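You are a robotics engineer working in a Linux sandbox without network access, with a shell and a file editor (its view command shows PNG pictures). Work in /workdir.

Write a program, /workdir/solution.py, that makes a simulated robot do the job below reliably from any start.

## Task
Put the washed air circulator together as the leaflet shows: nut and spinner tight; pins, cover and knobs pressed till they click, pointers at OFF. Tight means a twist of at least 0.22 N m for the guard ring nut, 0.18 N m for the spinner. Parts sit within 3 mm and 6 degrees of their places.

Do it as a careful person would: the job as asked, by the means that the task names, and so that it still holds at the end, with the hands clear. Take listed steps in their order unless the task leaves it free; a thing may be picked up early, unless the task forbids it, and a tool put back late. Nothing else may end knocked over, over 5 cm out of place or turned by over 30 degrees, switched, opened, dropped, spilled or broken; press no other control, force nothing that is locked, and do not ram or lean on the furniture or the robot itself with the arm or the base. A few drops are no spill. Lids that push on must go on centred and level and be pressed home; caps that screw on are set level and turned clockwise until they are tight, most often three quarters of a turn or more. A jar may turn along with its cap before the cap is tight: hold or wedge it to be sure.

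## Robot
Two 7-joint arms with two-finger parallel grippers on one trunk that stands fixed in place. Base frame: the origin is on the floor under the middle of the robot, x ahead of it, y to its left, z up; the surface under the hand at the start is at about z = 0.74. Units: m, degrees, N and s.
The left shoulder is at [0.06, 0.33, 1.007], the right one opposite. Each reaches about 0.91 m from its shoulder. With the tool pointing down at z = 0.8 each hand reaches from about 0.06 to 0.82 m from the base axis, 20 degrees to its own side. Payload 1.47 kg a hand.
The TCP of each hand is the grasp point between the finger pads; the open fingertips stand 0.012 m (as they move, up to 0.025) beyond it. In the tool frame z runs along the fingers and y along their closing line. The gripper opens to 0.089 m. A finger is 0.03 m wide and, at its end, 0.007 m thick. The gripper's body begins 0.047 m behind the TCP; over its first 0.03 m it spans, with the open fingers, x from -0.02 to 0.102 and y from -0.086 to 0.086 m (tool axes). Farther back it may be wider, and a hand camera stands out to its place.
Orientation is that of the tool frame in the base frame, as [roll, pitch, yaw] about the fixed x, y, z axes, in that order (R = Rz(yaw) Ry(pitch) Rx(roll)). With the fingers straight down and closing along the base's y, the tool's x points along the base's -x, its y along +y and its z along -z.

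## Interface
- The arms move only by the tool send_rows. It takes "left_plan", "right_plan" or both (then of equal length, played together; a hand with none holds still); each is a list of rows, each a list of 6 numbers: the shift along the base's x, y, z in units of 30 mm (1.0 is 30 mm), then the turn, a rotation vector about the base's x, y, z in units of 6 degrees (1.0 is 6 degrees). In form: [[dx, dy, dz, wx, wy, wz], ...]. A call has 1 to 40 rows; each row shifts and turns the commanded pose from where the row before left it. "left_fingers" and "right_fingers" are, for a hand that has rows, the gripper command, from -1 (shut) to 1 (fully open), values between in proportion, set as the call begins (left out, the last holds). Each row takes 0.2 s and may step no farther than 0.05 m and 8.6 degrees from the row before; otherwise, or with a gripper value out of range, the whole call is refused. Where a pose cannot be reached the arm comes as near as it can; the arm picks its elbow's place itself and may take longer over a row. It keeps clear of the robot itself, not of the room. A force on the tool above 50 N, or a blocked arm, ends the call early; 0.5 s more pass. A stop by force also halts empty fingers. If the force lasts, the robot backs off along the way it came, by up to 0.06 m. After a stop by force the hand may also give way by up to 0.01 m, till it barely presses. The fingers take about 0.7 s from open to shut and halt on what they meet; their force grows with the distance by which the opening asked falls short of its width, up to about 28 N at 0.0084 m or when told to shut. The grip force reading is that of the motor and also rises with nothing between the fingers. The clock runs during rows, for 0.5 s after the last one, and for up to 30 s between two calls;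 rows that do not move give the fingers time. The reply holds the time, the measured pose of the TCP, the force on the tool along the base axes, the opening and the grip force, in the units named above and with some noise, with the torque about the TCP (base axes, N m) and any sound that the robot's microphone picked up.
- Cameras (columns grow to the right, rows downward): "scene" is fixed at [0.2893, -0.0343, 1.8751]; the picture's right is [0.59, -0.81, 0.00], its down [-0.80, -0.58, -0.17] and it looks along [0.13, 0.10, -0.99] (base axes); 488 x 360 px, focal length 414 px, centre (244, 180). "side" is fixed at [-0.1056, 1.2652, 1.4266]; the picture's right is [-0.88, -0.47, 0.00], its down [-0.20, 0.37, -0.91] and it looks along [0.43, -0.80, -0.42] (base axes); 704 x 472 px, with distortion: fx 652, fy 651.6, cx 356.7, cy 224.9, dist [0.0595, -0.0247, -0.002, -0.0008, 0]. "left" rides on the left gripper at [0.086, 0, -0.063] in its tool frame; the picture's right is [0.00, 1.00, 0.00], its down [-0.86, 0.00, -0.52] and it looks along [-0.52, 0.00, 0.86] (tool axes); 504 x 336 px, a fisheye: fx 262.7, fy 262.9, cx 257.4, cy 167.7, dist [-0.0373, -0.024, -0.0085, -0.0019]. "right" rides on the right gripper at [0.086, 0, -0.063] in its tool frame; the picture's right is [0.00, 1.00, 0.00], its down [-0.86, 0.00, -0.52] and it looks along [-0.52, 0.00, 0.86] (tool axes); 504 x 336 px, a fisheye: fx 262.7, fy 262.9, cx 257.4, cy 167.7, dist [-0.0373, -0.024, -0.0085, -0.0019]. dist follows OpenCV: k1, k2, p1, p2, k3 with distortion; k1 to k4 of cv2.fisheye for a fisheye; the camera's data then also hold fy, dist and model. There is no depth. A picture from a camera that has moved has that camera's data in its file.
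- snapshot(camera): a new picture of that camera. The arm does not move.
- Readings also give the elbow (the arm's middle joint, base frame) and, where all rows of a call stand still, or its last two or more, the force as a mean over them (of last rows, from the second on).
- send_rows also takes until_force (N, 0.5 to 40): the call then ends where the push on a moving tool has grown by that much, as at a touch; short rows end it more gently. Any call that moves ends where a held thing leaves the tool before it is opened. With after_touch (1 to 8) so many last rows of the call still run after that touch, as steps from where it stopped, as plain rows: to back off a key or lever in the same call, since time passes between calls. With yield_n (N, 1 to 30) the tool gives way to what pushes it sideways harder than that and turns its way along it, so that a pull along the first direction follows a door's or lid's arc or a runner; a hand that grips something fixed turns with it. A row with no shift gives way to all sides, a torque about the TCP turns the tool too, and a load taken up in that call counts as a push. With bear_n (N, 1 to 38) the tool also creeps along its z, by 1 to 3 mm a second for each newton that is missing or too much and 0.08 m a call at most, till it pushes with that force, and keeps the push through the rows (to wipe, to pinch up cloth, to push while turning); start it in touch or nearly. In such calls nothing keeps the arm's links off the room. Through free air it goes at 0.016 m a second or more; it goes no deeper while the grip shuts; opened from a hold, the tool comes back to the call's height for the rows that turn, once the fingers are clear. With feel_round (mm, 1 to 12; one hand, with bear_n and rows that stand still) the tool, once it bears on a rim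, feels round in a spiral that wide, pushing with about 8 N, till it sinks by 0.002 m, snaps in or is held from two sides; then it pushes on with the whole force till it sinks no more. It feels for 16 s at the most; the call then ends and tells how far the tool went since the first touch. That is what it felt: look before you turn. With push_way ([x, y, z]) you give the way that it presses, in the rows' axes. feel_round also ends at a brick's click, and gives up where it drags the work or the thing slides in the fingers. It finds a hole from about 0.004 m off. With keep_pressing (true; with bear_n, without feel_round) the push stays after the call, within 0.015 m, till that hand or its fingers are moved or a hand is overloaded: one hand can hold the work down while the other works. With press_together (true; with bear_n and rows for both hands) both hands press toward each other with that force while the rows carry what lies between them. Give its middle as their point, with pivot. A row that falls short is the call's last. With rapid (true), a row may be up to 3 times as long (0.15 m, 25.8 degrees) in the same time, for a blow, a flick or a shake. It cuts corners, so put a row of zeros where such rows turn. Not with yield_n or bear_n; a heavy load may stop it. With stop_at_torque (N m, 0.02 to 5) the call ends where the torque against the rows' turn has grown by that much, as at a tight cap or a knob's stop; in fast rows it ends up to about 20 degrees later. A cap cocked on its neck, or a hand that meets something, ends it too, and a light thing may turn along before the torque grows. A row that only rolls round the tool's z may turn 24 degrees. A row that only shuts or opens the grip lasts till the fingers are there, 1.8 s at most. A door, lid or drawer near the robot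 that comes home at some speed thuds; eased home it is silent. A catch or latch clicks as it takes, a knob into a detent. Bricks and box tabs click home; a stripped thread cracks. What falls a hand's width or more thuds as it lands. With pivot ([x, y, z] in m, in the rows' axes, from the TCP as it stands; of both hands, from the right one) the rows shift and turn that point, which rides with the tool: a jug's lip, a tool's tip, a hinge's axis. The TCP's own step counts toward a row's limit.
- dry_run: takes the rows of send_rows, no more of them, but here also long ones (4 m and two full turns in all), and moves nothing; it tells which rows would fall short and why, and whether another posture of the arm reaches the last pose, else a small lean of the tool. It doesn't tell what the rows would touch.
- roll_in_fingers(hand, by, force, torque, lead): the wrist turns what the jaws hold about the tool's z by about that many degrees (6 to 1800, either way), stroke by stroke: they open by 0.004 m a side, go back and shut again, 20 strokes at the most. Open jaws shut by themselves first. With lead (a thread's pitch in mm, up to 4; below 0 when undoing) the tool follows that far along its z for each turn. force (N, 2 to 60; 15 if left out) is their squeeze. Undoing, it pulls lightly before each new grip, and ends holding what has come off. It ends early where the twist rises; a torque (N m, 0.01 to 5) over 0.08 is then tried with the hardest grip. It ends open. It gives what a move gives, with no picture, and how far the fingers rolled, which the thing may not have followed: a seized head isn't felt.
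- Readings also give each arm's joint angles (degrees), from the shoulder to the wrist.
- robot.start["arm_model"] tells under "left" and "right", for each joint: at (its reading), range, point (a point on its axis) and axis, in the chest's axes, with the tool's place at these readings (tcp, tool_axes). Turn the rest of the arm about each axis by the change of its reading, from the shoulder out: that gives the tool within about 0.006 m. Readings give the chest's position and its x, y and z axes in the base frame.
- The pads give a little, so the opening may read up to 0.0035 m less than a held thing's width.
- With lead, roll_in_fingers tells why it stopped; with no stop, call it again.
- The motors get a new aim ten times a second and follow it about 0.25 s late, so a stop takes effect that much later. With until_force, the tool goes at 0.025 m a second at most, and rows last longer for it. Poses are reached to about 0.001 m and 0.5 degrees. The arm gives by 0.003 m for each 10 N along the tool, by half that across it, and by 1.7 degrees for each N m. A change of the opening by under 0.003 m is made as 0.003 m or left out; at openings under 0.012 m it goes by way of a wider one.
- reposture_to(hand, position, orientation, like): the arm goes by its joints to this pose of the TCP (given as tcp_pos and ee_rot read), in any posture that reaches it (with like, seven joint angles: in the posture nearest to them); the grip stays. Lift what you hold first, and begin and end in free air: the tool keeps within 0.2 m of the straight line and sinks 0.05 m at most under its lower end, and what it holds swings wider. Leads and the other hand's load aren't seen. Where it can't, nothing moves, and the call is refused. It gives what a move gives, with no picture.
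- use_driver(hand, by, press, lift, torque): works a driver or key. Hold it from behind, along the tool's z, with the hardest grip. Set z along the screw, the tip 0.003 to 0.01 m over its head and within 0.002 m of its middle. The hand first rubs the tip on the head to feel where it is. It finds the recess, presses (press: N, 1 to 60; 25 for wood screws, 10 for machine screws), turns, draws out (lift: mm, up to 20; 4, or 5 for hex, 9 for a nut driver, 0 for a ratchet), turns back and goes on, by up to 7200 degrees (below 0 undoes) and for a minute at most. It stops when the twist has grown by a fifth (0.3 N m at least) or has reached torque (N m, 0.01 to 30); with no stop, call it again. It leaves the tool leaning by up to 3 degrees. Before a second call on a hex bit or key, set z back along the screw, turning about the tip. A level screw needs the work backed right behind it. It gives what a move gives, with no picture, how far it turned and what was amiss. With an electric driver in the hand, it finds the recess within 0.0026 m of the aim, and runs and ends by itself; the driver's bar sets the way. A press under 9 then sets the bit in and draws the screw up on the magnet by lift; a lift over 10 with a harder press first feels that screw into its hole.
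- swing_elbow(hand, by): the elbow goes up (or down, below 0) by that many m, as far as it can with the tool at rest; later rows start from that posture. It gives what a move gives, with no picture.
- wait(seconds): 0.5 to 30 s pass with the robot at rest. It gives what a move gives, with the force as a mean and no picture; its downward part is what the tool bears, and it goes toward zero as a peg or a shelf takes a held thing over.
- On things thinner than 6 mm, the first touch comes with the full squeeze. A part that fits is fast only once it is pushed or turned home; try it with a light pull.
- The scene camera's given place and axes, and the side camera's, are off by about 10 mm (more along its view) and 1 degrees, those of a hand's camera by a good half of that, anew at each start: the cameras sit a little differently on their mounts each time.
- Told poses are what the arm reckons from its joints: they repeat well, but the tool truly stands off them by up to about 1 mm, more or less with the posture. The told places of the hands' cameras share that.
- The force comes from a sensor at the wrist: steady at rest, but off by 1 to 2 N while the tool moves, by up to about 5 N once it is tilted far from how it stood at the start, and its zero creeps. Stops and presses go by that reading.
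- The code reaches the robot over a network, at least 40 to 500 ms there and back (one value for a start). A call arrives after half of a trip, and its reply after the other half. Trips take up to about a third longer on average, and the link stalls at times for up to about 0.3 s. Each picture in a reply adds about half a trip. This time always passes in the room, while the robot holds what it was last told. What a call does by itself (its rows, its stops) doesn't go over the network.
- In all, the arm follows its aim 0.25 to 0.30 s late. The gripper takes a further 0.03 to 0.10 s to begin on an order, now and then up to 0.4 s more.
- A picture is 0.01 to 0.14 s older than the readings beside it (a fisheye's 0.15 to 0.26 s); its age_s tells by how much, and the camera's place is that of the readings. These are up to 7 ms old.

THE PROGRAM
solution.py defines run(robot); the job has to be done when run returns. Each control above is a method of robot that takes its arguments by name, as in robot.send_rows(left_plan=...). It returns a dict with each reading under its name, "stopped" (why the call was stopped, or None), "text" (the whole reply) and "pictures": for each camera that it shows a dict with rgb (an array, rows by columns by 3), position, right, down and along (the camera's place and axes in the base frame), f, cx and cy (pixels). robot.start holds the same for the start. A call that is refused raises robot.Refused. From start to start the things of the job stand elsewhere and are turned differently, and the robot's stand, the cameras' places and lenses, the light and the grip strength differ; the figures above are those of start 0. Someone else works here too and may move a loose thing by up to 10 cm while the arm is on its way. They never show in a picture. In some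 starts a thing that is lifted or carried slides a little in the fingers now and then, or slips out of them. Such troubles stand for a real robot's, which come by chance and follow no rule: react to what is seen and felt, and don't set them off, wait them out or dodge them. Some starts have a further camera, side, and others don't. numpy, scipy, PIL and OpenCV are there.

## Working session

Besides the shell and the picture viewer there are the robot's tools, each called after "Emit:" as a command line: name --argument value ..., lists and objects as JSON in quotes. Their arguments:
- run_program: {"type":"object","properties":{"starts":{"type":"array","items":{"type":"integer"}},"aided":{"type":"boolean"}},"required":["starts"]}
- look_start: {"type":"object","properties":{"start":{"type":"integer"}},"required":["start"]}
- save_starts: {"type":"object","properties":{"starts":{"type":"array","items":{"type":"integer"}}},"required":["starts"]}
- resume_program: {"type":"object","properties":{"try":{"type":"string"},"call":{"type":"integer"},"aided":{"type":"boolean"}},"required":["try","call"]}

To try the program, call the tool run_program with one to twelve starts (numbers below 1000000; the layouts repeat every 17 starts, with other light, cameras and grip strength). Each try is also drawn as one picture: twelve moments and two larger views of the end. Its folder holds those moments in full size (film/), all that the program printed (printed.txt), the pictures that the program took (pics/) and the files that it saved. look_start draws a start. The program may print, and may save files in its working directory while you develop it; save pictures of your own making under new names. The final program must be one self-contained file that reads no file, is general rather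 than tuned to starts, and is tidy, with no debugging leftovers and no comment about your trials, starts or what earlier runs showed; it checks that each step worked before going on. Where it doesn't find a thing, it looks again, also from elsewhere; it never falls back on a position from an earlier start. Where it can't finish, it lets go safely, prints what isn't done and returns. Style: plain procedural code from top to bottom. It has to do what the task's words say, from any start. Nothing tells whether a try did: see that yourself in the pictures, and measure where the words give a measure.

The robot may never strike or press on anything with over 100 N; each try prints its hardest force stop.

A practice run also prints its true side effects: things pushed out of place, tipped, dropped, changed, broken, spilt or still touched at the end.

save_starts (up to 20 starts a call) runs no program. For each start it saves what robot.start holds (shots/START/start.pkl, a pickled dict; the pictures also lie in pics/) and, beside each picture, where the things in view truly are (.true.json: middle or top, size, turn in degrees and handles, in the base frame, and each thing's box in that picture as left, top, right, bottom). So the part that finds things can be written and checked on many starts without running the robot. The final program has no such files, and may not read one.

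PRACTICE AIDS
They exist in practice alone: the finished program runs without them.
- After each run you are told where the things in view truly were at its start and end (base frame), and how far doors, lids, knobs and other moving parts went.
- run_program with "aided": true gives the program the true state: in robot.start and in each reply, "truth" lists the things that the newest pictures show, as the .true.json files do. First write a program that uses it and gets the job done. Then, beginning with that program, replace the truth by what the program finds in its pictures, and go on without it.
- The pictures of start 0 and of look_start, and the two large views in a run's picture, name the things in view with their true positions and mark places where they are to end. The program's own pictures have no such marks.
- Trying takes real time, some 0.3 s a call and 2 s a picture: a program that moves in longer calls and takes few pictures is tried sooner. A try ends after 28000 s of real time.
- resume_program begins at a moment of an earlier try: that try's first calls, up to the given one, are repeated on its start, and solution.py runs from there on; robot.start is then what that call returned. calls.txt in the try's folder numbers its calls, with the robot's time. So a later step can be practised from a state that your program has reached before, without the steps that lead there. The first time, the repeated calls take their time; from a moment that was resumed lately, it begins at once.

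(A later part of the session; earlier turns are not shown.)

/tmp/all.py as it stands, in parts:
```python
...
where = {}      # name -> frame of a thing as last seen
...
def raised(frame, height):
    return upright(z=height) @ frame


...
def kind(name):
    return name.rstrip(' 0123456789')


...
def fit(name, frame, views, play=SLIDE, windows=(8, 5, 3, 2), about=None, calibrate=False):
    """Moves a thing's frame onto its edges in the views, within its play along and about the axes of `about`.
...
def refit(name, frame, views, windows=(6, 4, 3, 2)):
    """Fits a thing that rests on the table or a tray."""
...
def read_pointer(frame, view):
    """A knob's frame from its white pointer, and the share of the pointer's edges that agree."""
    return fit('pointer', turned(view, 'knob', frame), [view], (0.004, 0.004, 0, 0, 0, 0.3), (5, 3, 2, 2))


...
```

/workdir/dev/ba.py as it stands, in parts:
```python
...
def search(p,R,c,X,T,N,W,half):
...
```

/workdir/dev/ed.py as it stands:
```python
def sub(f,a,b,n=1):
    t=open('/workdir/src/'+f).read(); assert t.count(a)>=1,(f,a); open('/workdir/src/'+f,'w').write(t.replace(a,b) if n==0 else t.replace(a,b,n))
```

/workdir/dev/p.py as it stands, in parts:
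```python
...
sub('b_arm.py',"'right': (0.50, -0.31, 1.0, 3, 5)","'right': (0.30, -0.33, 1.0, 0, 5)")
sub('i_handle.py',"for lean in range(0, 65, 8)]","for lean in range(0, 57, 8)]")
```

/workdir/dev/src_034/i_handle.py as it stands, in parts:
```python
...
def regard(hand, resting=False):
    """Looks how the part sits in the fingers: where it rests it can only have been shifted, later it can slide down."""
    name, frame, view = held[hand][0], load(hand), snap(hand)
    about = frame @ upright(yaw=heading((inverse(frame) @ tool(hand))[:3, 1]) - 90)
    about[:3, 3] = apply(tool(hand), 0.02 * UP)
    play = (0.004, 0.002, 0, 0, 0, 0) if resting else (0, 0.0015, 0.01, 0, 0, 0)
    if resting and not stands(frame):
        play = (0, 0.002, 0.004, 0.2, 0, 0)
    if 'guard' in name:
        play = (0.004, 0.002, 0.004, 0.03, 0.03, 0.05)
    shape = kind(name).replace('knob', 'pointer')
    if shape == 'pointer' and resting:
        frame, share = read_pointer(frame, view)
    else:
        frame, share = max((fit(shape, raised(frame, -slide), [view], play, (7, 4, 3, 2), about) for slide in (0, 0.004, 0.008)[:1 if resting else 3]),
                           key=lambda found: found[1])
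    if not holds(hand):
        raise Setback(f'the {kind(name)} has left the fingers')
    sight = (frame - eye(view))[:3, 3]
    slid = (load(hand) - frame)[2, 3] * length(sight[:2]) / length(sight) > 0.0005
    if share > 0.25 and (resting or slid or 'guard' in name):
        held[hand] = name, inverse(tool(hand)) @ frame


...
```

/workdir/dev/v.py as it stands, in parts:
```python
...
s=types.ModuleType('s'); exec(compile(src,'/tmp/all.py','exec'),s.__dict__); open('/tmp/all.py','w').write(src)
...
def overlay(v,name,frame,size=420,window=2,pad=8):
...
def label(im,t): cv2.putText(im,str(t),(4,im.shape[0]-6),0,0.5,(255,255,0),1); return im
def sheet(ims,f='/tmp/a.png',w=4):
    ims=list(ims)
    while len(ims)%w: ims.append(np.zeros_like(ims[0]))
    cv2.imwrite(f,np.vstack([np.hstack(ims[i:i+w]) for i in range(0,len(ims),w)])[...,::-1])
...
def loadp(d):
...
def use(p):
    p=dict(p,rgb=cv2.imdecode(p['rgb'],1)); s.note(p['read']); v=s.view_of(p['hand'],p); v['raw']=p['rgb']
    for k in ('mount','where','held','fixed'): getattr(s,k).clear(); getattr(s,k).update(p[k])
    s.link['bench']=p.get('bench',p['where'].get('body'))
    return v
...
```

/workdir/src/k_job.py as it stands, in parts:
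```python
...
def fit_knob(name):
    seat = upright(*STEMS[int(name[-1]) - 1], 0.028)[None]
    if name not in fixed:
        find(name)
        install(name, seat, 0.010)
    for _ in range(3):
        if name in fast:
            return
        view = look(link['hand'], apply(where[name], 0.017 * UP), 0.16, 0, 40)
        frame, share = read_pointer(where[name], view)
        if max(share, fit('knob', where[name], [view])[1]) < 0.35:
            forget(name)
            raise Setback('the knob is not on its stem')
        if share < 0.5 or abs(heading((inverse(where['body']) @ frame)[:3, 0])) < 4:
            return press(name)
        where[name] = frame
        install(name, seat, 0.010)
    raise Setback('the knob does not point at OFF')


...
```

Emit:
run_program --starts '[103,107,116,120,124,133,108,105,118,111,115,100]' --aided true

```text
start 103: the program ran to its end; ended at 1859 s after 1099 calls; force stops 0; side effects: none; picture: runs/035_start103/film.png
truly, at the start (base frame, m): fan body middle [0.595, 0.09, 0.82], turned -90.0 degrees; rear guard middle [0.612, 0.436, 0.764], turned -90.0 degrees; fan impeller middle [0.505, 0.29, 0.757], turned -90.0 degrees; front guard middle [0.633, -0.253, 0.771], turned -90.0 degrees; guard ring nut middle [0.695, -0.08, 0.751], turned -90.0 degrees; spinner middle [0.607, -0.1, 0.753], turned 174.0 degrees; centre cover middle [0.538, -0.058, 0.753], turned -173.0 degrees; locking pin middle [0.47, -0.215, 0.76], turned -90.0 degrees; locking pin middle [0.451, -0.287, 0.751], turned -30.0 degrees; locking pin middle [0.501, -0.327, 0.751], turned -71.0 degrees; control knob middle [0.438, 0.007, 0.748], turned -78.0 degrees; control knob middle [0.477, -0.145, 0.752], turned -90.0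 degrees; guard tray middle [0.59, -0.195, 0.75], turned -90.0 degrees
truly, at the end (base frame, m): fan body middle [0.594, 0.09, 0.82], turned -91.0 degrees; rear guard middle [0.623, 0.089, 0.86], turned -91.0 degrees; fan impeller middle [0.622, 0.089, 0.877], turned -106.0 degrees; front guard middle [0.609, 0.089, 0.903], turned -91.0 degrees; guard ring nut middle [0.619, 0.09, 0.85], turned -109.0 degrees; spinner middle [0.619, 0.09, 0.899], turned -163.0 degrees; centre cover middle [0.618, 0.089, 0.932], turned -171.0 degrees; locking pin middle [0.52, 0.09, 0.886], turned -121.0 degrees; locking pin middle [0.668, 0.173, 0.885], turned 129.0 degrees; locking pin middle [0.667, 0.004, 0.885], turned -15.0 degrees; control knob middle [0.513, 0.046, 0.775], turned -90.0 degrees; control knob middle [0.514, 0.136, 0.775], turned -92.0 degrees; blade tray middle [0.575, 0.374, 0.746], turned -90.0 degrees
truly, parts that move: socket bar switch turns from -6 (shut) to 6 (open) degrees: -6 at the start, -6 to -6 on the way, -6 at the end
The air circulator is put together.

start 107: the program ran to its end; ended at 1762 s after 1257 calls; force stops 0; side effects: none; picture: runs/035_start107/film.png
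truly, at the start (base frame, m): fan body middle [0.645, 0.14, 0.82], turned -90.0 degrees; rear guard middle [0.677, 0.487, 0.764], turned -90.0 degrees; fan impeller middle [0.569, 0.341, 0.757], turned -90.0 degrees; front guard middle [0.683, -0.203, 0.771], turned -90.0 degrees; guard ring nut middle [0.745, -0.03, 0.751], turned -90.0 degrees; spinner middle [0.67, -0.03, 0.753], turned -90.0 degrees; centre cover middle [0.586, -0.007, 0.753], turned -89.0 degrees; locking pin middle [0.558, -0.159, 0.751], turned 116.0 degrees; locking pin middle [0.523, -0.238, 0.751], turned 130.0 degrees; locking pin middle [0.554, -0.293, 0.751], turned 15.0 degrees; control knob middle [0.527, -0.03, 0.752], turned -90.0 degrees; control knob middle [0.548, -0.115, 0.752], turned 25.0 degrees; guard tray middle [0.64, -0.145, 0.75], turned -90.0 degrees
truly, at the end (base frame, m): fan body middle [0.643, 0.141, 0.82], turned -90.0 degrees; rear guard middle [0.672, 0.14, 0.86], turned -90.0 degrees; fan impeller middle [0.671, 0.141, 0.877], turned -90.0 degrees; front guard middle [0.659, 0.141, 0.903], turned -90.0 degrees; spinner middle [0.668, 0.141, 0.899], turned -35.0 degrees; centre cover middle [0.668, 0.141, 0.932], turned -14.0 degrees; locking pin middle [0.57, 0.14, 0.885], turned 64.0 degrees; locking pin middle [0.717, 0.225, 0.886], turned 162.0 degrees; locking pin middle [0.717, 0.056, 0.885], turned -35.0 degrees; control knob middle [0.563, 0.096, 0.775], turned -92.0 degrees; control knob middle [0.563, 0.186, 0.775], turned -91.0 degrees; blade tray middle [0.64, 0.425, 0.746], turned -90.0 degrees
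truly, parts that move: socket bar switch turns from -6 (shut) to 6 (open) degrees: -6 at the start, -6 to -6 on the way, -6 at the end
The air circulator is put together.

start 116: the program ran to its end; ended at 1907 s after 1333 calls; force stops 0; side effects: none; picture: runs/035_start116/film.png
truly, at the start (base frame, m): fan body middle [0.695, 0.09, 0.82], turned -90.0 degrees; rear guard middle [0.727, 0.437, 0.764], turned -90.0 degrees; fan impeller middle [0.619, 0.291, 0.757], turned -90.0 degrees; front guard middle [0.733, -0.253, 0.771], turned -90.0 degrees; guard ring nut middle [0.795, -0.08, 0.751], turned -90.0 degrees; spinner middle [0.736, -0.092, 0.753], turned -4.0 degrees; centre cover middle [0.645, -0.057, 0.753], turned 52.0 degrees; locking pin middle [0.608, -0.222, 0.751], turned -41.0 degrees; locking pin middle [0.604, -0.259, 0.751], turned -62.0 degrees; locking pin middle [0.585, -0.293, 0.751], turned 112.0 degrees; control knob middle [0.549, -0.008, 0.748], turned -15.0 degrees; control knob middle [0.601, -0.163, 0.752], turned 35.0 degrees; guard tray middle [0.69, -0.195, 0.75], turned -90.0 degrees
truly, at the end (base frame, m): fan body middle [0.694, 0.09, 0.82], turned -90.0 degrees; rear guard middle [0.722, 0.09, 0.86], turned -91.0 degrees; fan impeller middle [0.722, 0.089, 0.877], turned -106.0 degrees; front guard middle [0.709, 0.091, 0.903], turned -91.0 degrees; guard ring nut middle [0.719, 0.09, 0.85], turned -94.0 degrees; spinner middle [0.719, 0.09, 0.899], turned 9.0 degrees; centre cover middle [0.718, 0.091, 0.932], turned 132.0 degrees; locking pin middle [0.766, 0.005, 0.885], turned 33.0 degrees; locking pin middle [0.62, 0.091, 0.886], turned 73.0 degrees; locking pin middle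 [0.768, 0.175, 0.886], turned 49.0 degrees; control knob middle [0.614, 0.135, 0.775], turned -90.0 degrees; control knob middle [0.614, 0.045, 0.775], turned -90.0 degrees; blade tray middle [0.69, 0.375, 0.746], turned -90.0 degrees
truly, parts that move: socket bar switch turns from -6 (shut) to 6 (open) degrees: -6 at the start, -6 to -6 on the way, -6 at the end
The air circulator is put together.

start 120: the program ran to its end; ended at 1717 s after 1150 calls; force stops 0; side effects: none; picture: runs/035_start120/film.png
truly, at the start (base frame, m): fan body middle [0.595, 0.09, 0.82], turned -90.0 degrees; rear guard middle [0.612, 0.436, 0.764], turned -90.0 degrees; fan impeller middle [0.505, 0.29, 0.757], turned -90.0 degrees; front guard middle [0.633, -0.253, 0.771], turned -90.0 degrees; guard ring nut middle [0.695, -0.08, 0.751], turned -90.0 degrees; spinner middle [0.607, -0.1, 0.753], turned 174.0 degrees; centre cover middle [0.538, -0.058, 0.753], turned -173.0 degrees; locking pin middle [0.47, -0.215, 0.76], turned -90.0 degrees; locking pin middle [0.451, -0.287, 0.751], turned -30.0 degrees; locking pin middle [0.501, -0.327, 0.751], turned -71.0 degrees; control knob middle [0.438, 0.007, 0.748], turned -78.0 degrees; control knob middle [0.477, -0.145, 0.752], turned -90.0 degrees; guard tray middle [0.59, -0.195, 0.75], turned -90.0 degrees
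truly, at the end (base frame, m): fan body middle [0.595, 0.092, 0.82], turned -94.0 degrees; rear guard middle [0.624, 0.089, 0.86], turned -94.0 degrees; fan impeller middle [0.619, 0.093, 0.877], turned 10.0 degrees; front guard middle [0.611, 0.09, 0.903], turned -94.0 degrees; guard ring nut middle [0.62, 0.09, 0.85], turned -116.0 degrees; spinner middle [0.62, 0.09, 0.899], turned -163.0 degrees; centre cover middle [0.62, 0.089, 0.932], turned -177.0 degrees; locking pin middle [0.522, 0.096, 0.886], turned -109.0 degrees; locking pin middle [0.675, 0.171, 0.885], turned 74.0 degrees; locking pin middle [0.664, 0.002, 0.886], turned -37.0 degrees; control knob middle [0.512, 0.052, 0.775], turned -93.0 degrees; control knob middle [0.519, 0.142, 0.775], turned -93.0 degrees; blade tray middle [0.575, 0.374, 0.746], turned -90.0 degrees
truly, parts that move: socket bar switch turns from -6 (shut) to 6 (open) degrees: -6 at the start, -6 to -6 on the way, -6 at the end
The air circulator is put together.

start 124: the program ran to its end; ended at 2221 s after 1218 calls; force stops 0; side effects: none; picture: runs/035_start124/film.png
truly, at the start (base frame, m): fan body middle [0.645, 0.14, 0.82], turned -90.0 degrees; rear guard middle [0.677, 0.487, 0.764], turned -90.0 degrees; fan impeller middle [0.569, 0.341, 0.757], turned -90.0 degrees; front guard middle [0.683, -0.203, 0.771], turned -90.0 degrees; guard ring nut middle [0.745, -0.03, 0.751], turned -90.0 degrees; spinner middle [0.67, -0.03, 0.753], turned -90.0 degrees; centre cover middle [0.586, -0.007, 0.753], turned -89.0 degrees; locking pin middle [0.558, -0.159, 0.751], turned 116.0 degrees; locking pin middle [0.523, -0.238, 0.751], turned 130.0 degrees; locking pin middle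 [0.554, -0.293, 0.751], turned 15.0 degrees; control knob middle [0.527, -0.03, 0.752], turned -90.0 degrees; control knob middle [0.548, -0.115, 0.752], turned 25.0 degrees; guard tray middle [0.64, -0.145, 0.75], turned -90.0 degrees
truly, at the end (base frame, m): fan body middle [0.643, 0.14, 0.82], turned -90.0 degrees; rear guard middle [0.673, 0.14, 0.86], turned -90.0 degrees; fan impeller middle [0.671, 0.14, 0.877], turned -91.0 degrees; front guard middle [0.66, 0.141, 0.903], turned -90.0 degrees; guard ring nut middle [0.668, 0.14, 0.85], turned -95.0 degrees; spinner middle [0.668, 0.14, 0.899], turned -112.0 degrees; centre cover middle [0.669, 0.141, 0.932], turned -17.0 degrees; locking pin middle [0.571, 0.141, 0.887], turned 64.0 degrees; locking pin middle [0.718, 0.225, 0.886], turned 164.0 degrees; locking pin middle [0.717, 0.055, 0.886], turned -24.0 degrees; control knob middle [0.563, 0.185, 0.775], turned -92.0 degrees; control knob middle [0.563, 0.095, 0.775], turned -91.0 degrees; blade tray middle [0.64, 0.425, 0.746], turned -90.0 degrees
truly, parts that move: socket bar switch turns from -6 (shut) to 6 (open) degrees: -6 at the start, -6 to -6 on the way, -6 at the end
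Setback: the fingers did not close on the nut
Setback: the fingers did not close on the pin
The air circulator is put together.

start 133: the program ran to its end; ended at 2046 s after 1326 calls; force stops 0; side effects: none; picture: runs/035_start133/film.png
truly, at the start (base frame, m): fan body middle [0.695, 0.09, 0.82], turned -90.0 degrees; rear guard middle [0.727, 0.437, 0.764], turned -90.0 degrees; fan impeller middle [0.619, 0.291, 0.757], turned -90.0 degrees; front guard middle [0.733, -0.253, 0.771], turned -90.0 degrees; guard ring nut middle [0.795, -0.08, 0.751], turned -90.0 degrees; spinner middle [0.736, -0.092, 0.753], turned -4.0 degrees; centre cover middle [0.645, -0.057, 0.753], turned 52.0 degrees; locking pin middle [0.608, -0.222, 0.751], turned -41.0 degrees; locking pin middle [0.604, -0.259, 0.751], turned -62.0 degrees; locking pin middle [0.585, -0.293, 0.751], turned 112.0 degrees; control knob middle [0.549, -0.008, 0.748], turned -15.0 degrees; control knob middle [0.601, -0.163, 0.752], turned 35.0 degrees
truly, at the end (base frame, m): fan body middle [0.694, 0.089, 0.82], turned -90.0 degrees; rear guard middle [0.724, 0.089, 0.86], turned -90.0 degrees; fan impeller middle [0.722, 0.09, 0.877], turned -90.0 degrees; front guard middle [0.71, 0.088, 0.903], turned -90.0 degrees; guard ring nut middle [0.719, 0.09, 0.85], turned -93.0 degrees; spinner middle [0.719, 0.09, 0.899], turned 10.0 degrees; centre cover middle [0.719, 0.088, 0.932], turned 126.0 degrees; locking pin middle [0.768, 0.004, 0.885], turned 85.0 degrees; locking pin middle [0.621, 0.089, 0.885], turned 41.0 degrees; locking pin middle [0.769, 0.173, 0.885], turned 69.0 degrees; control knob middle [0.615, 0.044, 0.775], turned -90.0 degrees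; control knob middle [0.614, 0.134, 0.775], turned -91.0 degrees; blade tray middle [0.69, 0.375, 0.746], turned -90.0 degrees
truly, parts that move: socket bar switch turns from -6 (shut) to 6 (open) degrees: -6 at the start, -6 to -6 on the way, -6 at the end
Setback: the impeller is not where it was
The air circulator is put together.

start 108: the program ran to its end; ended at 1803 s after 1216 calls; force stops 0; side effects: none; picture: runs/035_start108/film.png
truly, at the start (base frame, m): fan body middle [0.635, 0.153, 0.82], turned -91.0 degrees; rear guard middle [0.677, 0.487, 0.764], turned -90.0 degrees; fan impeller middle [0.569, 0.341, 0.757], turned -90.0 degrees; front guard middle [0.669, -0.19, 0.771], turned -91.0 degrees; guard ring nut middle [0.733, -0.018, 0.751], turned -91.0 degrees; spinner middle [0.674, -0.005, 0.753], turned -18.0 degrees; centre cover middle [0.59, -0.039, 0.753], turned 37.0 degrees; locking pin middle [0.539, -0.133, 0.751], turned 144.0 degrees; locking pin middle [0.547, -0.202, 0.751], turned 105.0 degrees; locking pin middle [0.531, -0.331, 0.747], turned -6.0 degrees; control knob middle [0.514, 0.0, 0.752], turned -108.0 degrees; control knob middle [0.514, -0.081, 0.752], turned -91.0 degrees; guard tray middle [0.627, -0.132, 0.75], turned -91.0 degrees
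truly, at the end (base frame, m): fan body middle [0.634, 0.152, 0.82], turned -91.0 degrees; rear guard middle [0.663, 0.152, 0.86], turned -92.0 degrees; fan impeller middle [0.662, 0.152, 0.877], turned -91.0 degrees; front guard middle [0.65, 0.152, 0.903], turned -92.0 degrees; guard ring nut middle [0.659, 0.152, 0.85], turned -79.0 degrees; spinner middle [0.659, 0.152, 0.899], turned 21.0 degrees; centre cover middle [0.659, 0.152, 0.932], turned 52.0 degrees; locking pin middle [0.711, 0.236, 0.886], turned 153.0 degrees; locking pin middle [0.706, 0.066, 0.886], turned 83.0 degrees; locking pin middle [0.561, 0.156, 0.886], turned 72.0 degrees; control knob middle [0.553, 0.109, 0.775], turned -88.0 degrees; control knob middle [0.555, 0.199, 0.775], turned -90.0 degrees; blade tray middle [0.64, 0.425, 0.746], turned -90.0 degrees
truly, parts that move: socket bar switch turns from -6 (shut) to 6 (open) degrees: -6 at the start, -6 to -6 on the way, -6 at the end
The air circulator is put together.

start 105: the program ran to its end; ended at 2034 s after 1188 calls; force stops 0; side effects: none; picture: runs/035_start105/film.png
truly, at the start (base frame, m): fan body middle [0.692, 0.145, 0.82], turned -90.0 degrees; rear guard middle [0.727, 0.487, 0.764], turned -90.0 degrees; fan impeller middle [0.619, 0.341, 0.757], turned -90.0 degrees; front guard middle [0.729, -0.198, 0.771], turned -90.0 degrees; guard ring nut middle [0.792, -0.025, 0.751], turned -90.0 degrees; spinner middle [0.707, -0.054, 0.753], turned 100.0 degrees; centre cover middle [0.652, -0.066, 0.753], turned 173.0 degrees; locking pin middle [0.544, -0.159, 0.751], turned 75.0 degrees; locking pin middle [0.566, -0.205, 0.76], turned -90.0 degrees; locking pin middle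 [0.546, -0.285, 0.751], turned 92.0 degrees; control knob middle [0.611, 0.002, 0.752], turned -59.0 degrees; control knob middle [0.549, -0.106, 0.752], turned -122.0 degrees; guard tray middle [0.686, -0.14, 0.75], turned -90.0 degrees
truly, at the end (base frame, m): fan body middle [0.692, 0.146, 0.82], turned -91.0 degrees; rear guard middle [0.721, 0.146, 0.86], turned -92.0 degrees; fan impeller middle [0.72, 0.145, 0.877], turned -106.0 degrees; front guard middle [0.709, 0.146, 0.903], turned -92.0 degrees; guard ring nut middle [0.717, 0.146, 0.85], turned -96.0 degrees; spinner middle [0.717, 0.146, 0.899], turned 109.0 degrees; centre cover middle [0.718, 0.146, 0.932], turned -177.0 degrees; locking pin middle [0.769, 0.229, 0.886], turned 51.0 degrees; locking pin middle [0.619, 0.149, 0.886], turned -61.0 degrees; locking pin middle [0.764, 0.059, 0.885], turned 49.0 degrees; control knob middle [0.613, 0.193, 0.775], turned -91.0 degrees; control knob middle [0.611, 0.103, 0.775], turned -90.0 degrees; blade tray middle [0.69, 0.425, 0.746], turned -90.0 degrees
truly, parts that move: socket bar switch turns from -6 (shut) to 6 (open) degrees: -6 at the start, -6 to -6 on the way, -6 at the end
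Setback: the fingers did not close on the knob
Setback: the fingers did not close on the pin
The air circulator is put together.

start 118: the program ran to its end; ended at 1574 s after 1054 calls; force stops 0; side effects: none; picture: runs/035_start118/film.png
truly, at the start (base frame, m): fan body middle [0.686, 0.145, 0.82], turned -91.0 degrees; rear guard middle [0.727, 0.487, 0.764], turned -90.0 degrees; fan impeller middle [0.619, 0.341, 0.757], turned -90.0 degrees; front guard middle [0.72, -0.198, 0.771], turned -91.0 degrees; guard ring nut middle [0.784, -0.026, 0.751], turned -91.0 degrees; spinner middle [0.709, -0.025, 0.753], turned -91.0 degrees; centre cover middle [0.637, -0.024, 0.753], turned -91.0 degrees; locking pin middle [0.578, -0.131, 0.751], turned 104.0 degrees; locking pin middle [0.557, -0.203, 0.76], turned -91.0 degrees; locking pin middle [0.593, -0.33, 0.747], turned -23.0 degrees; control knob middle [0.573, 0.008, 0.752], turned -28.0 degrees; control knob middle [0.565, -0.088, 0.752], turned -91.0 degrees
truly, at the end (base frame, m): fan body middle [0.685, 0.146, 0.82], turned -91.0 degrees; rear guard middle [0.713, 0.145, 0.86], turned -90.0 degrees; fan impeller middle [0.713, 0.145, 0.877], turned -105.0 degrees; front guard middle [0.7, 0.145, 0.903], turned -90.0 degrees; guard ring nut middle [0.71, 0.145, 0.85], turned -107.0 degrees; spinner middle [0.71, 0.145, 0.899], turned -110.0 degrees; centre cover middle [0.709, 0.145, 0.932], turned -76.0 degrees; locking pin middle [0.758, 0.06, 0.885], turned -11.0 degrees; locking pin middle [0.611, 0.145, 0.885], turned -61.0 degrees; locking pin middle [0.759, 0.23, 0.886], turned 146.0 degrees; control knob middle [0.605, 0.101, 0.775], turned -91.0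 degrees; control knob middle [0.605, 0.191, 0.775], turned -88.0 degrees; blade tray middle [0.69, 0.425, 0.746], turned -90.0 degrees
truly, parts that move: socket bar switch turns from -6 (shut) to 6 (open) degrees: -6 at the start, -6 to -6 on the way, -6 at the end
The air circulator is put together.

start 111: the program ran to its end; ended at 2147 s after 1149 calls; force stops 0; side effects: none; picture: runs/035_start111/film.png
truly, at the start (base frame, m): fan body middle [0.695, 0.09, 0.82], turned -90.0 degrees; rear guard middle [0.727, 0.437, 0.764], turned -90.0 degrees; fan impeller middle [0.619, 0.291, 0.757], turned -90.0 degrees; front guard middle [0.733, -0.253, 0.771], turned -90.0 degrees; guard ring nut middle [0.795, -0.08, 0.751], turned -90.0 degrees; spinner middle [0.72, -0.08, 0.753], turned -90.0 degrees; centre cover middle [0.652, -0.116, 0.753], turned -135.0 degrees; locking pin middle [0.57, -0.215, 0.76], turned -90.0 degrees; locking pin middle [0.552, -0.247, 0.751], turned 42.0 degrees; locking pin middle [0.528, -0.361, 0.747], turned -139.0 degrees; control knob middle [0.577, -0.08, 0.752], turned -90.0 degrees; control knob middle [0.577, -0.145, 0.752], turned -90.0 degrees
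truly, at the end (base frame, m): fan body middle [0.695, 0.091, 0.82], turned -90.0 degrees; rear guard middle [0.724, 0.09, 0.86], turned -90.0 degrees; fan impeller middle [0.723, 0.09, 0.877], turned -105.0 degrees; front guard middle [0.71, 0.09, 0.903], turned -90.0 degrees; guard ring nut middle [0.72, 0.091, 0.85], turned -92.0 degrees; spinner middle [0.72, 0.091, 0.899], turned -78.0 degrees; centre cover middle [0.719, 0.09, 0.932], turned -118.0 degrees; locking pin middle [0.622, 0.091, 0.886], turned -90.0 degrees; locking pin middle [0.769, 0.175, 0.885], turned 88.0 degrees; locking pin middle [0.768, 0.005, 0.885], turned -93.0 degrees; control knob middle [0.615, 0.045, 0.775], turned -93.0 degrees; control knob middle [0.615, 0.135, 0.775], turned -90.0 degrees; blade tray middle [0.69, 0.375, 0.746], turned -90.0 degrees
truly, parts that move: socket bar switch turns from -6 (shut) to 6 (open) degrees: -6 at the start, -6 to -6 on the way, -6 at the end
The air circulator is put together.

start 115: the program ran to its end; ended at 1740 s after 1133 calls; force stops 0; side effects: none; picture: runs/035_start115/film.png
truly, at the start (base frame, m): fan body middle [0.645, 0.14, 0.82], turned -90.0 degrees; rear guard middle [0.677, 0.487, 0.764], turned -90.0 degrees; fan impeller middle [0.569, 0.341, 0.757], turned -90.0 degrees; front guard middle [0.683, -0.203, 0.771], turned -90.0 degrees; guard ring nut middle [0.745, -0.03, 0.751], turned -90.0 degrees; spinner middle [0.491, 0.101, 0.749], turned 114.0 degrees; centre cover middle [0.598, -0.03, 0.753], turned -90.0 degrees; locking pin middle [0.52, -0.165, 0.76], turned -90.0 degrees; locking pin middle [0.545, -0.205, 0.751], turned -174.0 degrees; locking pin middle [0.548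, -0.269, 0.751], turned 165.0 degrees; control knob middle [0.546, -0.055, 0.752], turned -4.0 degrees; control knob middle [0.527, -0.095, 0.752], turned -90.0 degrees; guard tray middle [0.64, -0.145, 0.75], turned -90.0 degrees
truly, at the end (base frame, m): fan body middle [0.644, 0.14, 0.82], turned -90.0 degrees; rear guard middle [0.672, 0.14, 0.86], turned -90.0 degrees; fan impeller middle [0.672, 0.141, 0.877], turned -89.0 degrees; front guard middle [0.659, 0.14, 0.903], turned -90.0 degrees; guard ring nut middle [0.669, 0.14, 0.85], turned -80.0 degrees; spinner middle [0.669, 0.14, 0.899], turned 108.0 degrees; centre cover middle [0.668, 0.14, 0.932], turned -73.0 degrees; locking pin middle [0.57, 0.139, 0.886], turned -45.0 degrees; locking pin middle [0.717, 0.226, 0.886], turned 163.0 degrees; locking pin middle [0.718, 0.056, 0.885], turned 70.0 degrees; control knob middle [0.564, 0.185, 0.775], turned -91.0 degrees; control knob middle [0.564, 0.095, 0.775], turned -90.0 degrees; blade tray middle [0.64, 0.425, 0.746], turned -90.0 degrees
truly, parts that move: socket bar switch turns from -6 (shut) to 6 (open) degrees: -6 at the start, -6 to -6 on the way, -6 at the end
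Setback: the knob is not where it was
The air circulator is put together.

start 100: the program ran to its end; ended at 2061 s after 1234 calls; force stops 0; side effects: none; picture: runs/035_start100/film.png
truly, at the start (base frame, m): fan body middle [0.645, 0.09, 0.82], turned -90.0 degrees; rear guard middle [0.677, 0.437, 0.764], turned -90.0 degrees; fan impeller middle [0.569, 0.291, 0.757], turned -90.0 degrees; front guard middle [0.683, -0.253, 0.771], turned -90.0 degrees; guard ring nut middle [0.745, -0.08, 0.751], turned -90.0 degrees; spinner middle [0.682, -0.103, 0.753], turned -122.0 degrees; centre cover middle [0.598, -0.08, 0.753], turned -90.0 degrees; locking pin middle [0.52, -0.215, 0.76], turned -90.0 degrees; locking pin middle [0.491, -0.266, 0.754], turned -3.0 degrees; locking pin middle [0.501, -0.31, 0.751], turned 76.0 degrees; control knob middle [0.546, -0.086, 0.752], turned 6.0 degrees; control knob middle [0.55, -0.144, 0.752], turned 149.0 degrees; guard tray middle [0.64, -0.195, 0.75], turned -90.0 degrees; blade tray middle [0.64, 0.375, 0.746], turned -90.0 degrees
truly, at the end (base frame, m): fan body middle [0.647, 0.091, 0.82], turned -92.0 degrees; rear guard middle [0.675, 0.089, 0.86], turned -93.0 degrees; fan impeller middle [0.675, 0.089, 0.877], turned -107.0 degrees; front guard middle [0.662, 0.09, 0.903], turned -93.0 degrees; guard ring nut middle [0.672, 0.09, 0.85], turned -97.0 degrees; spinner middle [0.672, 0.09, 0.899], turned -112.0 degrees; centre cover middle [0.671, 0.09, 0.932], turned -57.0 degrees; locking pin middle [0.573, 0.094, 0.885], turned -76.0 degrees; locking pin middle [0.716, 0.003, 0.885], turned -34.0 degrees; locking pin middle [0.724, 0.172, 0.885], turned 76.0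 degrees; control knob middle [0.565, 0.049, 0.775], turned -93.0 degrees; control knob middle [0.569, 0.139, 0.775], turned -97.0 degrees; blade tray middle [0.64, 0.375, 0.746], turned -90.0 degrees
truly, parts that move: socket bar switch turns from -6 (shut) to 6 (open) degrees: -6 at the start, -6 to -6 on the way, -6 at the end
Setback: the fingers did not close on the pin
The air circulator is put together.
```

```bash
cd /workdir; awk '/> fit_knob knob 1/,/> fit_rear_guard/' runs/035_start100/log.txt | grep -v " \. " | sed 's/  */ /g' | cut -c1-150 | grep -i "pointer\|> fit_\|press\|let_go\|body\|in hand\|insert" | head -50; cat dev/lays.py | head -30
```

```text
 91.3 #60 > fit_knob knob 1
 121.3 #74 fit body moved [ 0.1 -0.3 -0.3] share 0.83 err [0.2 0.2 0.2] true [0.645, 0.09, 0.82] yaw -90.0/-90 tilt 0/0
 129.4 #79 fit pointer moved [-0.4 -0.3 0. ] share 1.00 err [-0.1 0.1 0.2] true [0.55, -0.144, 0.752] yaw 149.0/-211 tilt 0/0
 140.5 #88 fit pointer moved [-0.1 0.1 0. ] share 0.74 err [-0.2 0.2 0.2] true [0.55, -0.144, 0.752] yaw 149.0/-207 tilt 0/0
 140.5 #88 in hand [-5.6 -0.4 31.7] err [-0.2 0.2 0.2] true [0.55, -0.144, 0.752] yaw 149.0/-207 tilt 0/0
 142.9 #89 > insert left 0.01 0.002
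 149.3 #93 fit pointer moved [ 0.2 -0.2 0.7] share 0.85 err [ 0.3 -0.4 0.3] true [0.565, 0.135, 0.799] yaw -94.0/-90 tilt 0/0
 149.3 #93 fit pointer moved [ 0.2 -0.2 4.6] share 0.85 err [ 0.3 -0.4 0.3] true [0.565, 0.135, 0.799] yaw -94.0/-90 tilt 0/0
 149.3 #93 fit pointer moved [-0.7 0.8 4.6] share 0.34 err [-0.6 0.7 -3.8] true [0.565, 0.135, 0.799] yaw -94.0/-90 tilt 0/0
 149.3 #93 in hand [-5.6 -0.4 31.7] err [ 0.1 -0.2 -0.4] true [0.565, 0.135, 0.799] yaw -94.0/-90 tilt 0/0
 157.4 #100 fit pointer moved [ 0.5 -0.5 -0.4] share 0.88 err [-0.5 -0.8 -0.6] true [0.566, 0.135, 0.785] yaw -94.0/-90 tilt 0/0
 157.4 #100 fit pointer moved [ 0.5 -0.5 3.6] share 0.88 err [-0.5 -0.7 -0.6] true [0.566, 0.135, 0.785] yaw -94.0/-90 tilt 0/0
 157.4 #100 fit pointer moved [-0.1 0.1 -1.4] share 0.25 err [-1.1 -0.2 -9.6] true [0.566, 0.135, 0.785] yaw -94.0/-90 tilt 0/0
 157.4 #100 in hand [-5.6 -0.4 31.7] err [-1. -0.2 -0.1] true [0.566, 0.135, 0.785] yaw -94.0/-90 tilt 0/0
 180.4 #118 > let_go left
 193.2 #127 fit pointer moved [ 0.2 -0.3 0. ] share 1.00 err [ 0.3 -0.2 0.2] true [0.565, 0.135, 0.776] yaw -94.0/-93 tilt 0/0
 193.2 #127 > press knob 1
 220.6 #147 > fit_knob knob 2
 256.3 #164 fit body moved [-0.1 -0.2 -0.2] share 0.82 err [0.1 0. 0.3] true [0.645, 0.09, 0.82] yaw -90.0/-90 tilt 0/0
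 265.8 #169 fit pointer moved [-0.9 0.6 0. ] share 1.00 err [-0.3 0.2 0.2] true [0.546, -0.086, 0.752] yaw 6.0/7 tilt 0/0
 276.8 #178 fit pointer moved [-0.8 0.2 0. ] share 1.00 err [-1.1 0.4 -0.8] true [0.546, -0.086, 0.753] yaw 7.0/8 tilt 0/0
 276.8 #178 in hand [-0.7 0. 30. ] err [-1.1 0.4 -0.7] true [0.546, -0.086, 0.753] yaw 7.0/8 tilt 0/0
 279.3 #179 > insert left 0.01 0.002
 285.2 #183 fit pointer moved [-0.1 0. 0.2] share 0.95 err [ 0.5 0.7 -0.4] true [0.565, 0.044, 0.799] yaw -91.0/-90 tilt 0/0
 285.2 #183 fit pointer moved [-0.1 0. 4.2] share 0.95 err [ 0.5 0.7 -0.4] true [0.565, 0.044, 0.799] yaw -91.0/-90 tilt 0/0
 285.2 #183 fit pointer moved [ 1.5 -0.4 -2.4] share 0.30 err [ 2.1 0.3 -10.9] true [0.565, 0.044, 0.799] yaw -91.0/-90 tilt 0/0
 285.2 #183 in hand [-0.7 0. 30. ] err [ 0.6 0.7 -0.6] true [0.565, 0.044, 0.799] yaw -91.0/-90 tilt 0/0
 294.5 #191 fit pointer moved [ 0.5 -0.1 0.1] share 0.97 err [ 0.9 0.8 -0.7] true [0.565, 0.044, 0.786] yaw -91.0/-90 tilt 0/0
 294.5 #191 fit pointer moved [ 0.5 -0.1 4.1] share 0.97 err [ 0.9 0.8 -0.7] true [0.565, 0.044, 0.786] yaw -91.0/-90 tilt 0/0
 294.5 #191 fit pointer moved [ 2.6 -0.7 -2.3] share 0.27 err [ 2.9 0.2 -11. ] true [0.565, 0.044, 0.786] yaw -91.0/-90 tilt 0/0
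 294.5 #191 in hand [-0.7 0. 30. ] err [ 0.4 0.9 -0.8] true [0.565, 0.044, 0.786] yaw -91.0/-90 tilt 0/0
 313.7 #206 > let_go left
 326.3 #215 fit pointer moved [0.2 0.2 0. ] share 1.00 err [0.4 0.1 0.2] true [0.565, 0.045, 0.776] yaw -91.0/-92 tilt 0/0
 326.3 #215 > press knob 2
 379.9 #254 > fit_rear_guard rear guard
import re,sys,glob
for d in sorted(glob.glob(f'/workdir/runs/{sys.argv[1]}_start*'),key=lambda d:int(d.split('start')[1])):
    pins={}; out=[]; name=None
    for l in open(d+'/log.txt'):
        m=re.search(r'  (pin \d) err .* true (\[.*\]) yaw .*/(-?\d+) tilt (\d+)',l)
        if m and 'fit' not in l: pins[m.group(1)]=(int(m.group(3)),m.group(2),m.group(4))
        m=re.search(r'> lay_out (pin \d)',l)
        if m: name=m.group(1)
        m=re.search(r'  grip \(.* s(-?\d+) l(-?\d+)\) \(([\d.]+), .*crowd ([\d.]+)',l)
        if m:
            turn=(int(m.group(1))-pins[name][0])%180 if name in pins else -1; t='END' if float(m.group(3))>0.02 else 'FACE' if 45<turn<135 else 'side'
            out.append('%s:%s l%s c%.1f t%s'%(name[-1],t,m.group(2),float(m.group(4)),pins.get(name,'???')[2]))
        m=re.search(r'! lay_out Setback\(.(.*)',l)
        if m: out[-1]+=' !'+('FORCE' if 'limit' in l else 'LEFT' if 'left the' in l else m.group(1)[4:25])
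    print(d.split('start')[1],' | '.join(out))
```

```bash
cd /workdir; python - <<'E'
import glob,re,numpy as np
out=[]
for f in sorted(glob.glob('runs/029_*/log.txt')+glob.glob('runs/03[045]_*/log.txt')):
    L=open(f).read().split('\n'); S=re.findall(r'(\d+_start\d+)',f)[0]
    body=None;seq=[]
    for i,l in enumerate(L):
        m=re.search(r'fit (body|pointer) .*share ([\d.]+).*yaw (-?[\d.]+)/(-?\d+)',l)
        if not m: 
            if '> press knob' in l and seq: out.append((S,seq)); seq=[]
            if '> fit_knob' in l: seq=[]
            if '> let_go' in l: seq.append('L')
            continue
        w=lambda a:(a+180)%360-180
        if m.group(1)=='body': body=float(m.group(3)); continue
        seq.append((w(float(m.group(4))-float(m.group(3))),w(float(m.group(3))-body),float(m.group(2))))
E=[]
for S,seq in out:
    if 'L' not in seq or seq[-1]=='L': continue
    hov,rest=seq[0],seq[1]; last=seq[-1]; n=seq.count('L')
    E.append((hov[0],rest[0],rest[2],last[0],last[1],n))
    if abs(last[1])>=3 or n>1: print(S,'hover err',hov[0],'rest err',rest[0],rest[2],'check err',last[0],'true off',last[1],'installs',n)
E=np.array(E); print(len(E),'mean',E.mean(0).round(2),'sd',E.std(0).round(2),'max',abs(E).max(0))
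E
```

```text
029_start22 hover err 0.0 rest err 3.0 0.88 check err 0.0 true off -3.0 installs 1
029_start24 hover err 1.0 rest err 0.0 1.0 check err -1.0 true off -1.0 installs 2
029_start27 hover err 1.0 rest err -3.0 1.0 check err 0.0 true off 3.0 installs 1
030_start34 hover err 1.0 rest err 3.0 0.95 check err 1.0 true off -3.0 installs 1
030_start43 hover err 3.0 rest err -1.0 0.84 check err 2.0 true off -2.0 installs 2
030_start48 hover err -1.0 rest err -1.0 0.95 check err 0.0 true off 0.0 installs 2
034_start39 hover err 0.0 rest err 4.0 0.93 check err 1.0 true off -4.0 installs 1
034_start52 hover err 1.0 rest err 3.0 0.82 check err 1.0 true off -3.0 installs 1
035_start100 hover err 0.0 rest err 4.0 0.74 check err 1.0 true off -4.0 installs 1
035_start107 hover err 0.0 rest err 0.0 0.89 check err 1.0 true off -1.0 installs 2
035_start108 hover err 1.0 rest err -3.0 0.84 check err 1.0 true off 3.0 installs 1
035_start111 hover err 1.0 rest err 3.0 0.91 check err 1.0 true off -3.0 installs 1
94 mean [ 0.24  0.33  0.94  0.29 -0.39  1.04] sd [0.75 1.27 0.08 0.68 1.33 0.2 ] max [3. 4. 1. 2. 4. 2.]
```

```bash
cd /workdir; python - <<'E'
import glob,re,numpy as np
w=lambda a:(a+180)%360-180
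D=[]
for f in sorted(glob.glob('runs/029_*/log.txt')+glob.glob('runs/03[045]_*/log.txt')):
    L=open(f).read().split('\n'); S=re.findall(r'(\d+_start\d+)',f)[0]; prev=None
    for i,l in enumerate(L):
        m=re.search(r'fit pointer .*share ([\d.]+).*yaw (-?[\d.]+)/(-?\d+)',l)
        if m: cur=tuple(map(float,m.groups()))
        if '> grasp' in l and 'knob' in l: prev=cur
        if m and prev: 
            D.append((w(cur[1]-prev[1]),w(prev[2]-cur[1]),w(cur[2]-cur[1]),cur[0])); prev=None
D=np.array(D); print('true turn at closing',np.unique(D[:,0],return_counts=True)); print('hover yaw kept: sd %.2f max %.0f; rest yaw: sd %.2f'%(D[:,1].std(),abs(D[:,1]).max(),D[:,2].std()))
E
```

```text
true turn at closing (array([-1.,  0.,  1.]), array([ 6, 83, 10]))
hover yaw kept: sd 0.74 max 3; rest yaw: sd 1.26
```

```bash
cd /workdir/dev; python - <<'E'
from ed import sub
sub('i_handle.py','''    shape = kind(name).replace('knob', 'pointer')
    if shape == 'pointer' and resting:
        frame, share = read_pointer(frame, view)
    else:
        frame, share = max((fit(shape, raised(frame, -slide), [view], play, (7, 4, 3, 2), about) for slide in (0, 0.004, 0.008)[:1 if resting else 3]),
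                           key=lambda found: found[1])
''','''    shape, slides = kind(name).replace('knob', 'pointer'), [0] if resting else [0, 0.004, 0.008]
    frame, share = max((fit(shape, raised(frame, -slide), [view], play, (7, 4, 3, 2), about) for slide in slides), key=lambda found: found[1])
''')
sub('k_job.py',"[:3, 0])) < 4:","[:3, 0])) < 3:")
E
cd ..; for s in 124 105 100; do python - runs/035_start$s/log.txt <<'E'
import sys,re
L=open(sys.argv[1]).read().split('\n'); print('==',sys.argv[1])
for i,l in enumerate(L):
    if '! grasp' in l or ('! tighten' in l):
        pre=[x for x in L[:i] if ' fit ' in x or '  grip' in x or 'choose' in x][-2:]
        nm=l.split()[-1].strip("')")
        post=[x for x in L[i:] if re.search(r'(fit %s|  %s \d err)'%(nm,nm),x)][:1]
        for x in pre+L[i-3:i+1]+post: print('  ',re.sub(r'\s+',' ',x).replace('np.float64','')[:135])
E
done; python dev/lays.py 035
```

```text
== runs/035_start124/log.txt
    527.6 #316 fit rim moved [ 0.4 -0.7 -0.2] share 0.73 err [1.1 0.6 0.3] true [0.674, 0.14, 0.86] yaw -90.0/-90 tilt 0/0
    535.0 #320 fit nut moved [1.9 0.8 0. ] share 0.46 err [0.8 0.8 0. ] true [0.745, -0.03, 0.751] yaw -90.0/-90 tilt 0/0
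    546.0 #327 . send r 2 (0.7440 -0.0301 0.7740 s30 l32) F [0.0, -0.7, -0.1] Tz 0.03 o 0.0619 q3 3 q7 -16 q5 9 q6 10 ey -0.231 
    547.3 #328 . send r 2 (0.7441 -0.0301 0.7734 s30 l32) F [-0.2, -0.6, 0.9] Tz 0.05 o 0.0619 q3 3 q7 -16 q5 9 q6 10 ey -0.231 
    548.9 #329 . send r 1 {'right_fingers': -1.0} (0.7445 -0.0297 0.7733 s30 l32) F [-0.25, -0.57, 0.28] Tz 0.01 o 0.0 q3 3 q7 -16 q5 9 q6
    548.9 #329 ! grasp Setback('the fingers did not close on the nut')
    585.7 #349 fit nut moved [1.4 0.4 0. ] share 0.41 err [0.8 1. 0. ] true [0.734, -0.079, 0.751] yaw -91.0/-90 tilt 0/0
   1477.8 #791 choose pin 2 cost 18.05 right (0.5126 -0.2215 0.7729 s-48 l52) (0.5425 -0.2604 0.7867 s-15 l-38)
   1477.8 #791 grip (0.5242 -0.2354 0.7712 s84 l-0) (0.027, (0.03087660000143998), (0.004954574117285556)) crowd 0.6494029585178693 strain
   1513.7 #806 . send r 2 (0.5244 -0.2351 0.7716 s83 l-1) F [0.2, -0.1, 0.4] Tz 0.0 o 0.031 q3 2 q7 -70 q5 -2 q6 33 ey -0.303 
   1515.1 #807 . send r 2 (0.5244 -0.2348 0.7705 s83 l-1) F [0.4, 0.0, 0.3] Tz 0.01 o 0.031 q3 2 q7 -70 q5 -2 q6 33 ey -0.303 
   1516.5 #808 . send r 1 {'right_fingers': -1.0} (0.5242 -0.2348 0.7707 s83 l-0) F [-0.06, -0.17, 0.77] Tz 0.01 o 0.0209 q3 2 q7 -70 q5 -
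   1516.5 #808 ! grasp Setback('the fingers did not close on the pin')
   1546.5 #826 pin 2 err [0.8 0.3 0. ] true [0.554, -0.291, 0.751] yaw 101.0/14 tilt 91/90
== runs/035_start105/log.txt
    249.0 #155 fit knob 2 moved [-0.2 -0.3 0. ] share 0.83 err [-0.4 0.6 0.2] true [0.549, -0.106, 0.752] yaw -122.0/-18 tilt 0/0
    249.0 #155 fit pointer moved [-0.1 -0.3 0. ] share 1.00 err [-0.5 0.2 0.2] true [0.549, -0.106, 0.752] yaw -122.0/-122 tilt 0/0
    263.4 #162 . send l 2 (0.5482 -0.1068 0.7782 s-107 l16) F [-1.0, -0.1, 1.1] Tz 0.04 o 0.0405 q3 36 q7 -62 q5 -17 q6 45 ey 0.252 
    264.7 #163 . send l 2 (0.5482 -0.1067 0.7774 s-107 l16) F [-1.8, 0.0, 1.9] Tz 0.04 o 0.0405 q3 36 q7 -62 q5 -17 q6 45 ey 0.252 
    270.5 #164 . send l 1 {'left_fingers': -1.0} (0.5482 -0.1061 0.7755 s-107 l16) F [-0.66, 1.28, -0.15] Tz 0.33 o 0.032 q3 36 q7 -61 q5 
    270.5 #164 ! grasp Setback('the fingers did not close on the knob')
    308.3 #186 fit knob 2 moved [ 0.5 -0. 0. ] share 0.94 err [0.2 0.1 0.2] true [0.552, -0.105, 0.752] yaw -122.0/-116 tilt 0/0
   1284.5 #712 choose pin 2 cost 12.98 right (0.5492 -0.2654 0.7729 s-89 l52) (0.5802 -0.2310 0.7867 s59 l-38)
   1284.5 #712 grip (0.5432 -0.2782 0.7815 s1 l-14) (0.014, (0.018008210400879392), (0.0029980684311807456)) crowd 0.15923128678325388 str
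   1317.0 #727 . send r 2 (0.5440 -0.2788 0.7834 s1 l-14) F [1.5, 1.1, 0.7] Tz 0.03 o 0.0175 q3 -0 q7 4 q5 1 q6 56 ey -0.312 
   1318.2 #728 . send r 2 (0.5427 -0.2776 0.7816 s1 l-14) F [1.4, 1.0, 0.6] Tz 0.03 o 0.0175 q3 0 q7 4 q5 1 q6 56 ey -0.311 
   1319.5 #729 . send r 1 {'right_fingers': -1.0} (0.5427 -0.2777 0.7816 s1 l-14) F [1.41, 1.05, 0.63] Tz 0.03 o 0.0 q3 0 q7 4 q5 1 q6 56 
   1319.5 #729 ! grasp Setback('the fingers did not close on the pin')
   1346.2 #747 pin 2 err [-0.5 0.4 0. ] true [0.643, -0.288, 0.751] yaw 156.0/-113 tilt 91/90
== runs/035_start100/log.txt
   1648.6 #967 choose pin 3 cost 19.20 right (0.5024 -0.2891 0.7729 s-105 l52) (0.5407 -0.3096 0.7867 s-15 l-38)
   1648.6 #967 grip (0.4966 -0.3007 0.7814 s-15 l-19) (0.014, (0.018014960190941613), (0.0029939518327597625)) crowd 0.2999225043325697 st
   1678.3 #982 . send r 2 (0.4963 -0.3014 0.7834 s-15 l-19) F [0.0, -0.9, 0.6] Tz -0.02 o 0.0176 q3 -0 q7 12 q5 6 q6 58 ey -0.325 
   1679.5 #983 . send r 2 (0.4971 -0.3001 0.7814 s-15 l-19) F [-0.1, -1.0, 0.4] Tz -0.03 o 0.0176 q3 -0 q7 12 q5 6 q6 57 ey -0.325 
   1680.7 #984 . send r 1 {'right_fingers': -1.0} (0.4993 -0.3030 0.7859 s-16 l-19) F [0.21, -2.58, 5.92] Tz -0.04 o 0.0 q3 -1 q7 12 q5 6 
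   1680.7 #984 ! grasp Setback('the fingers did not close on the pin')
   1708.7 #1002 pin 3 err [-0.4 0.2 0. ] true [0.497, -0.307, 0.751] yaw 169.0/81 tilt 91/90
100 2:side l52 c0.6 t105 | 2:side l-0 c0.0 t91 | 3:FACE l-19 c0.3 t91 !fingers did not close | 3:END l1 c0.8 t91
103 2:side l-0 c0.0 t91 | 3:side l-25 c0.9 t91
105 2:FACE l-14 c0.2 t91 !fingers did not close | 2:side l-2 c0.2 t91 | 2:side l0 c0.0 t91 | 3:END l-0 c0.5 t91
107 2:END l0 c0.2 t91 | 3:END l0 c0.5 t91
108 1:side l0 c0.0 t91 | 2:END l-0 c0.0 t91 | 3:END l0 c0.0 t91
111 2:END l0 c0.0 t91 | 3:FACE l-26 c0.7 t91
115 2:side l-0 c0.0 t91 | 3:side l0 c0.0 t91
116 1:side l-0 c0.1 t91 | 2:side l0 c0.0 t91 | 3:FACE l-21 c0.8 t91
118 3:END l-0 c0.0 t91
120 2:side l0 c0.0 t91 | 3:side l-27 c0.9 t91
124 2:END l-0 c0.6 t91 !fingers did not close | 2:END l-1 c0.2 t91 | 3:side l43 c0.9 t91
133 1:side l-0 c0.0 t91 | 2:side l-0 c0.0 t91 | 3:END l-8 c0.8 t91
```

```bash
cd /workdir; python - <<'E'
import glob,re,numpy as np,collections
# share at the hover before each grasp
D=collections.defaultdict(list)
for f in sorted(glob.glob('runs/029_*/log.txt')+glob.glob('runs/03[045]_*/log.txt')):
    L=open(f).read().split('\n'); S=re.findall(r'(\d+_start\d+)',f)[0]; cur=[]
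    for l in L:
        if '> pick' in l: cur=[]
        m=re.search(r'#(\d+) +fit ([a-z ]+?)( \d)? moved.*share ([\d.]+)',l)
        if m and cur is not None: cur.append((float(m.group(4)),S,m.group(1),m.group(2)))
        if '> grasp' in l and cur: b=max(cur); D[b[3]].append(b[:3]); cur=None
for k,v in D.items(): print(k,len(v),'median %.2f'%np.median([x[0] for x in v]),sorted(v)[:4])
E
cd dev; cat > t75.py <<'E'
from v import *
P=loadp('35:124'); ims=[]
for c in (320,349):
    v=use(P[c]); F,q=s.refit('nut',s.where['nut'],[v],(10,6,4,3,2)); ims.append(label(overlay(v,'nut',F,pad=25),'%.2f'%q))
    ims.append(cv2.resize(np.ascontiguousarray(v['raw'][::-1,::-1])[:,84:420],(420,420)))
sheet(ims)
E
python t75.py
```

```text
pointer 96 median 1.00 [(0.89, '034_start51', '80'), (0.91, '029_start24', '124'), (0.93, '030_start43', '163'), (0.95, '029_start23', '83')]
rear guard 48 median 0.83 [(0.63, '029_start23', '228'), (0.69, '034_start57', '243'), (0.72, '035_start105', '258'), (0.73, '034_start63', '258')]
nut 48 median 0.52 [(0.39, '034_start82', '304'), (0.4, '035_start118', '290'), (0.41, '035_start124', '349'), (0.44, '030_start50', '285')]
impeller 59 median 0.94 [(0.72, '034_start59', '440'), (0.72, '034_start59', '484'), (0.74, '034_start59', '528'), (0.74, '035_start115', '429')]
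spinner 46 median 0.81 [(0.47, '030_start43', '537'), (0.53, '035_start115', '491'), (0.61, '029_start19', '487'), (0.61, '029_start30', '476')]
front guard 49 median 0.90 [(0.65, '030_start42', '586'), (0.75, '035_start120', '650'), (0.79, '029_start32', '578'), (0.8, '035_start107', '648')]
pin 257 median 0.91 [(0.74, '029_start18', '637'), (0.74, '034_start61', '1061'), (0.74, '034_start61', '882'), (0.75, '034_start55', '705')]
cover 48 median 0.90 [(0.55, '034_start55', '1123'), (0.65, '029_start21', '1166'), (0.7, '029_start17', '1174'), (0.72, '035_start111', '1100')]
knob 3 median 0.86 [(0.71, '030_start42', '79'), (0.86, '030_start43', '209'), (0.94, '035_start107', '146')]
```

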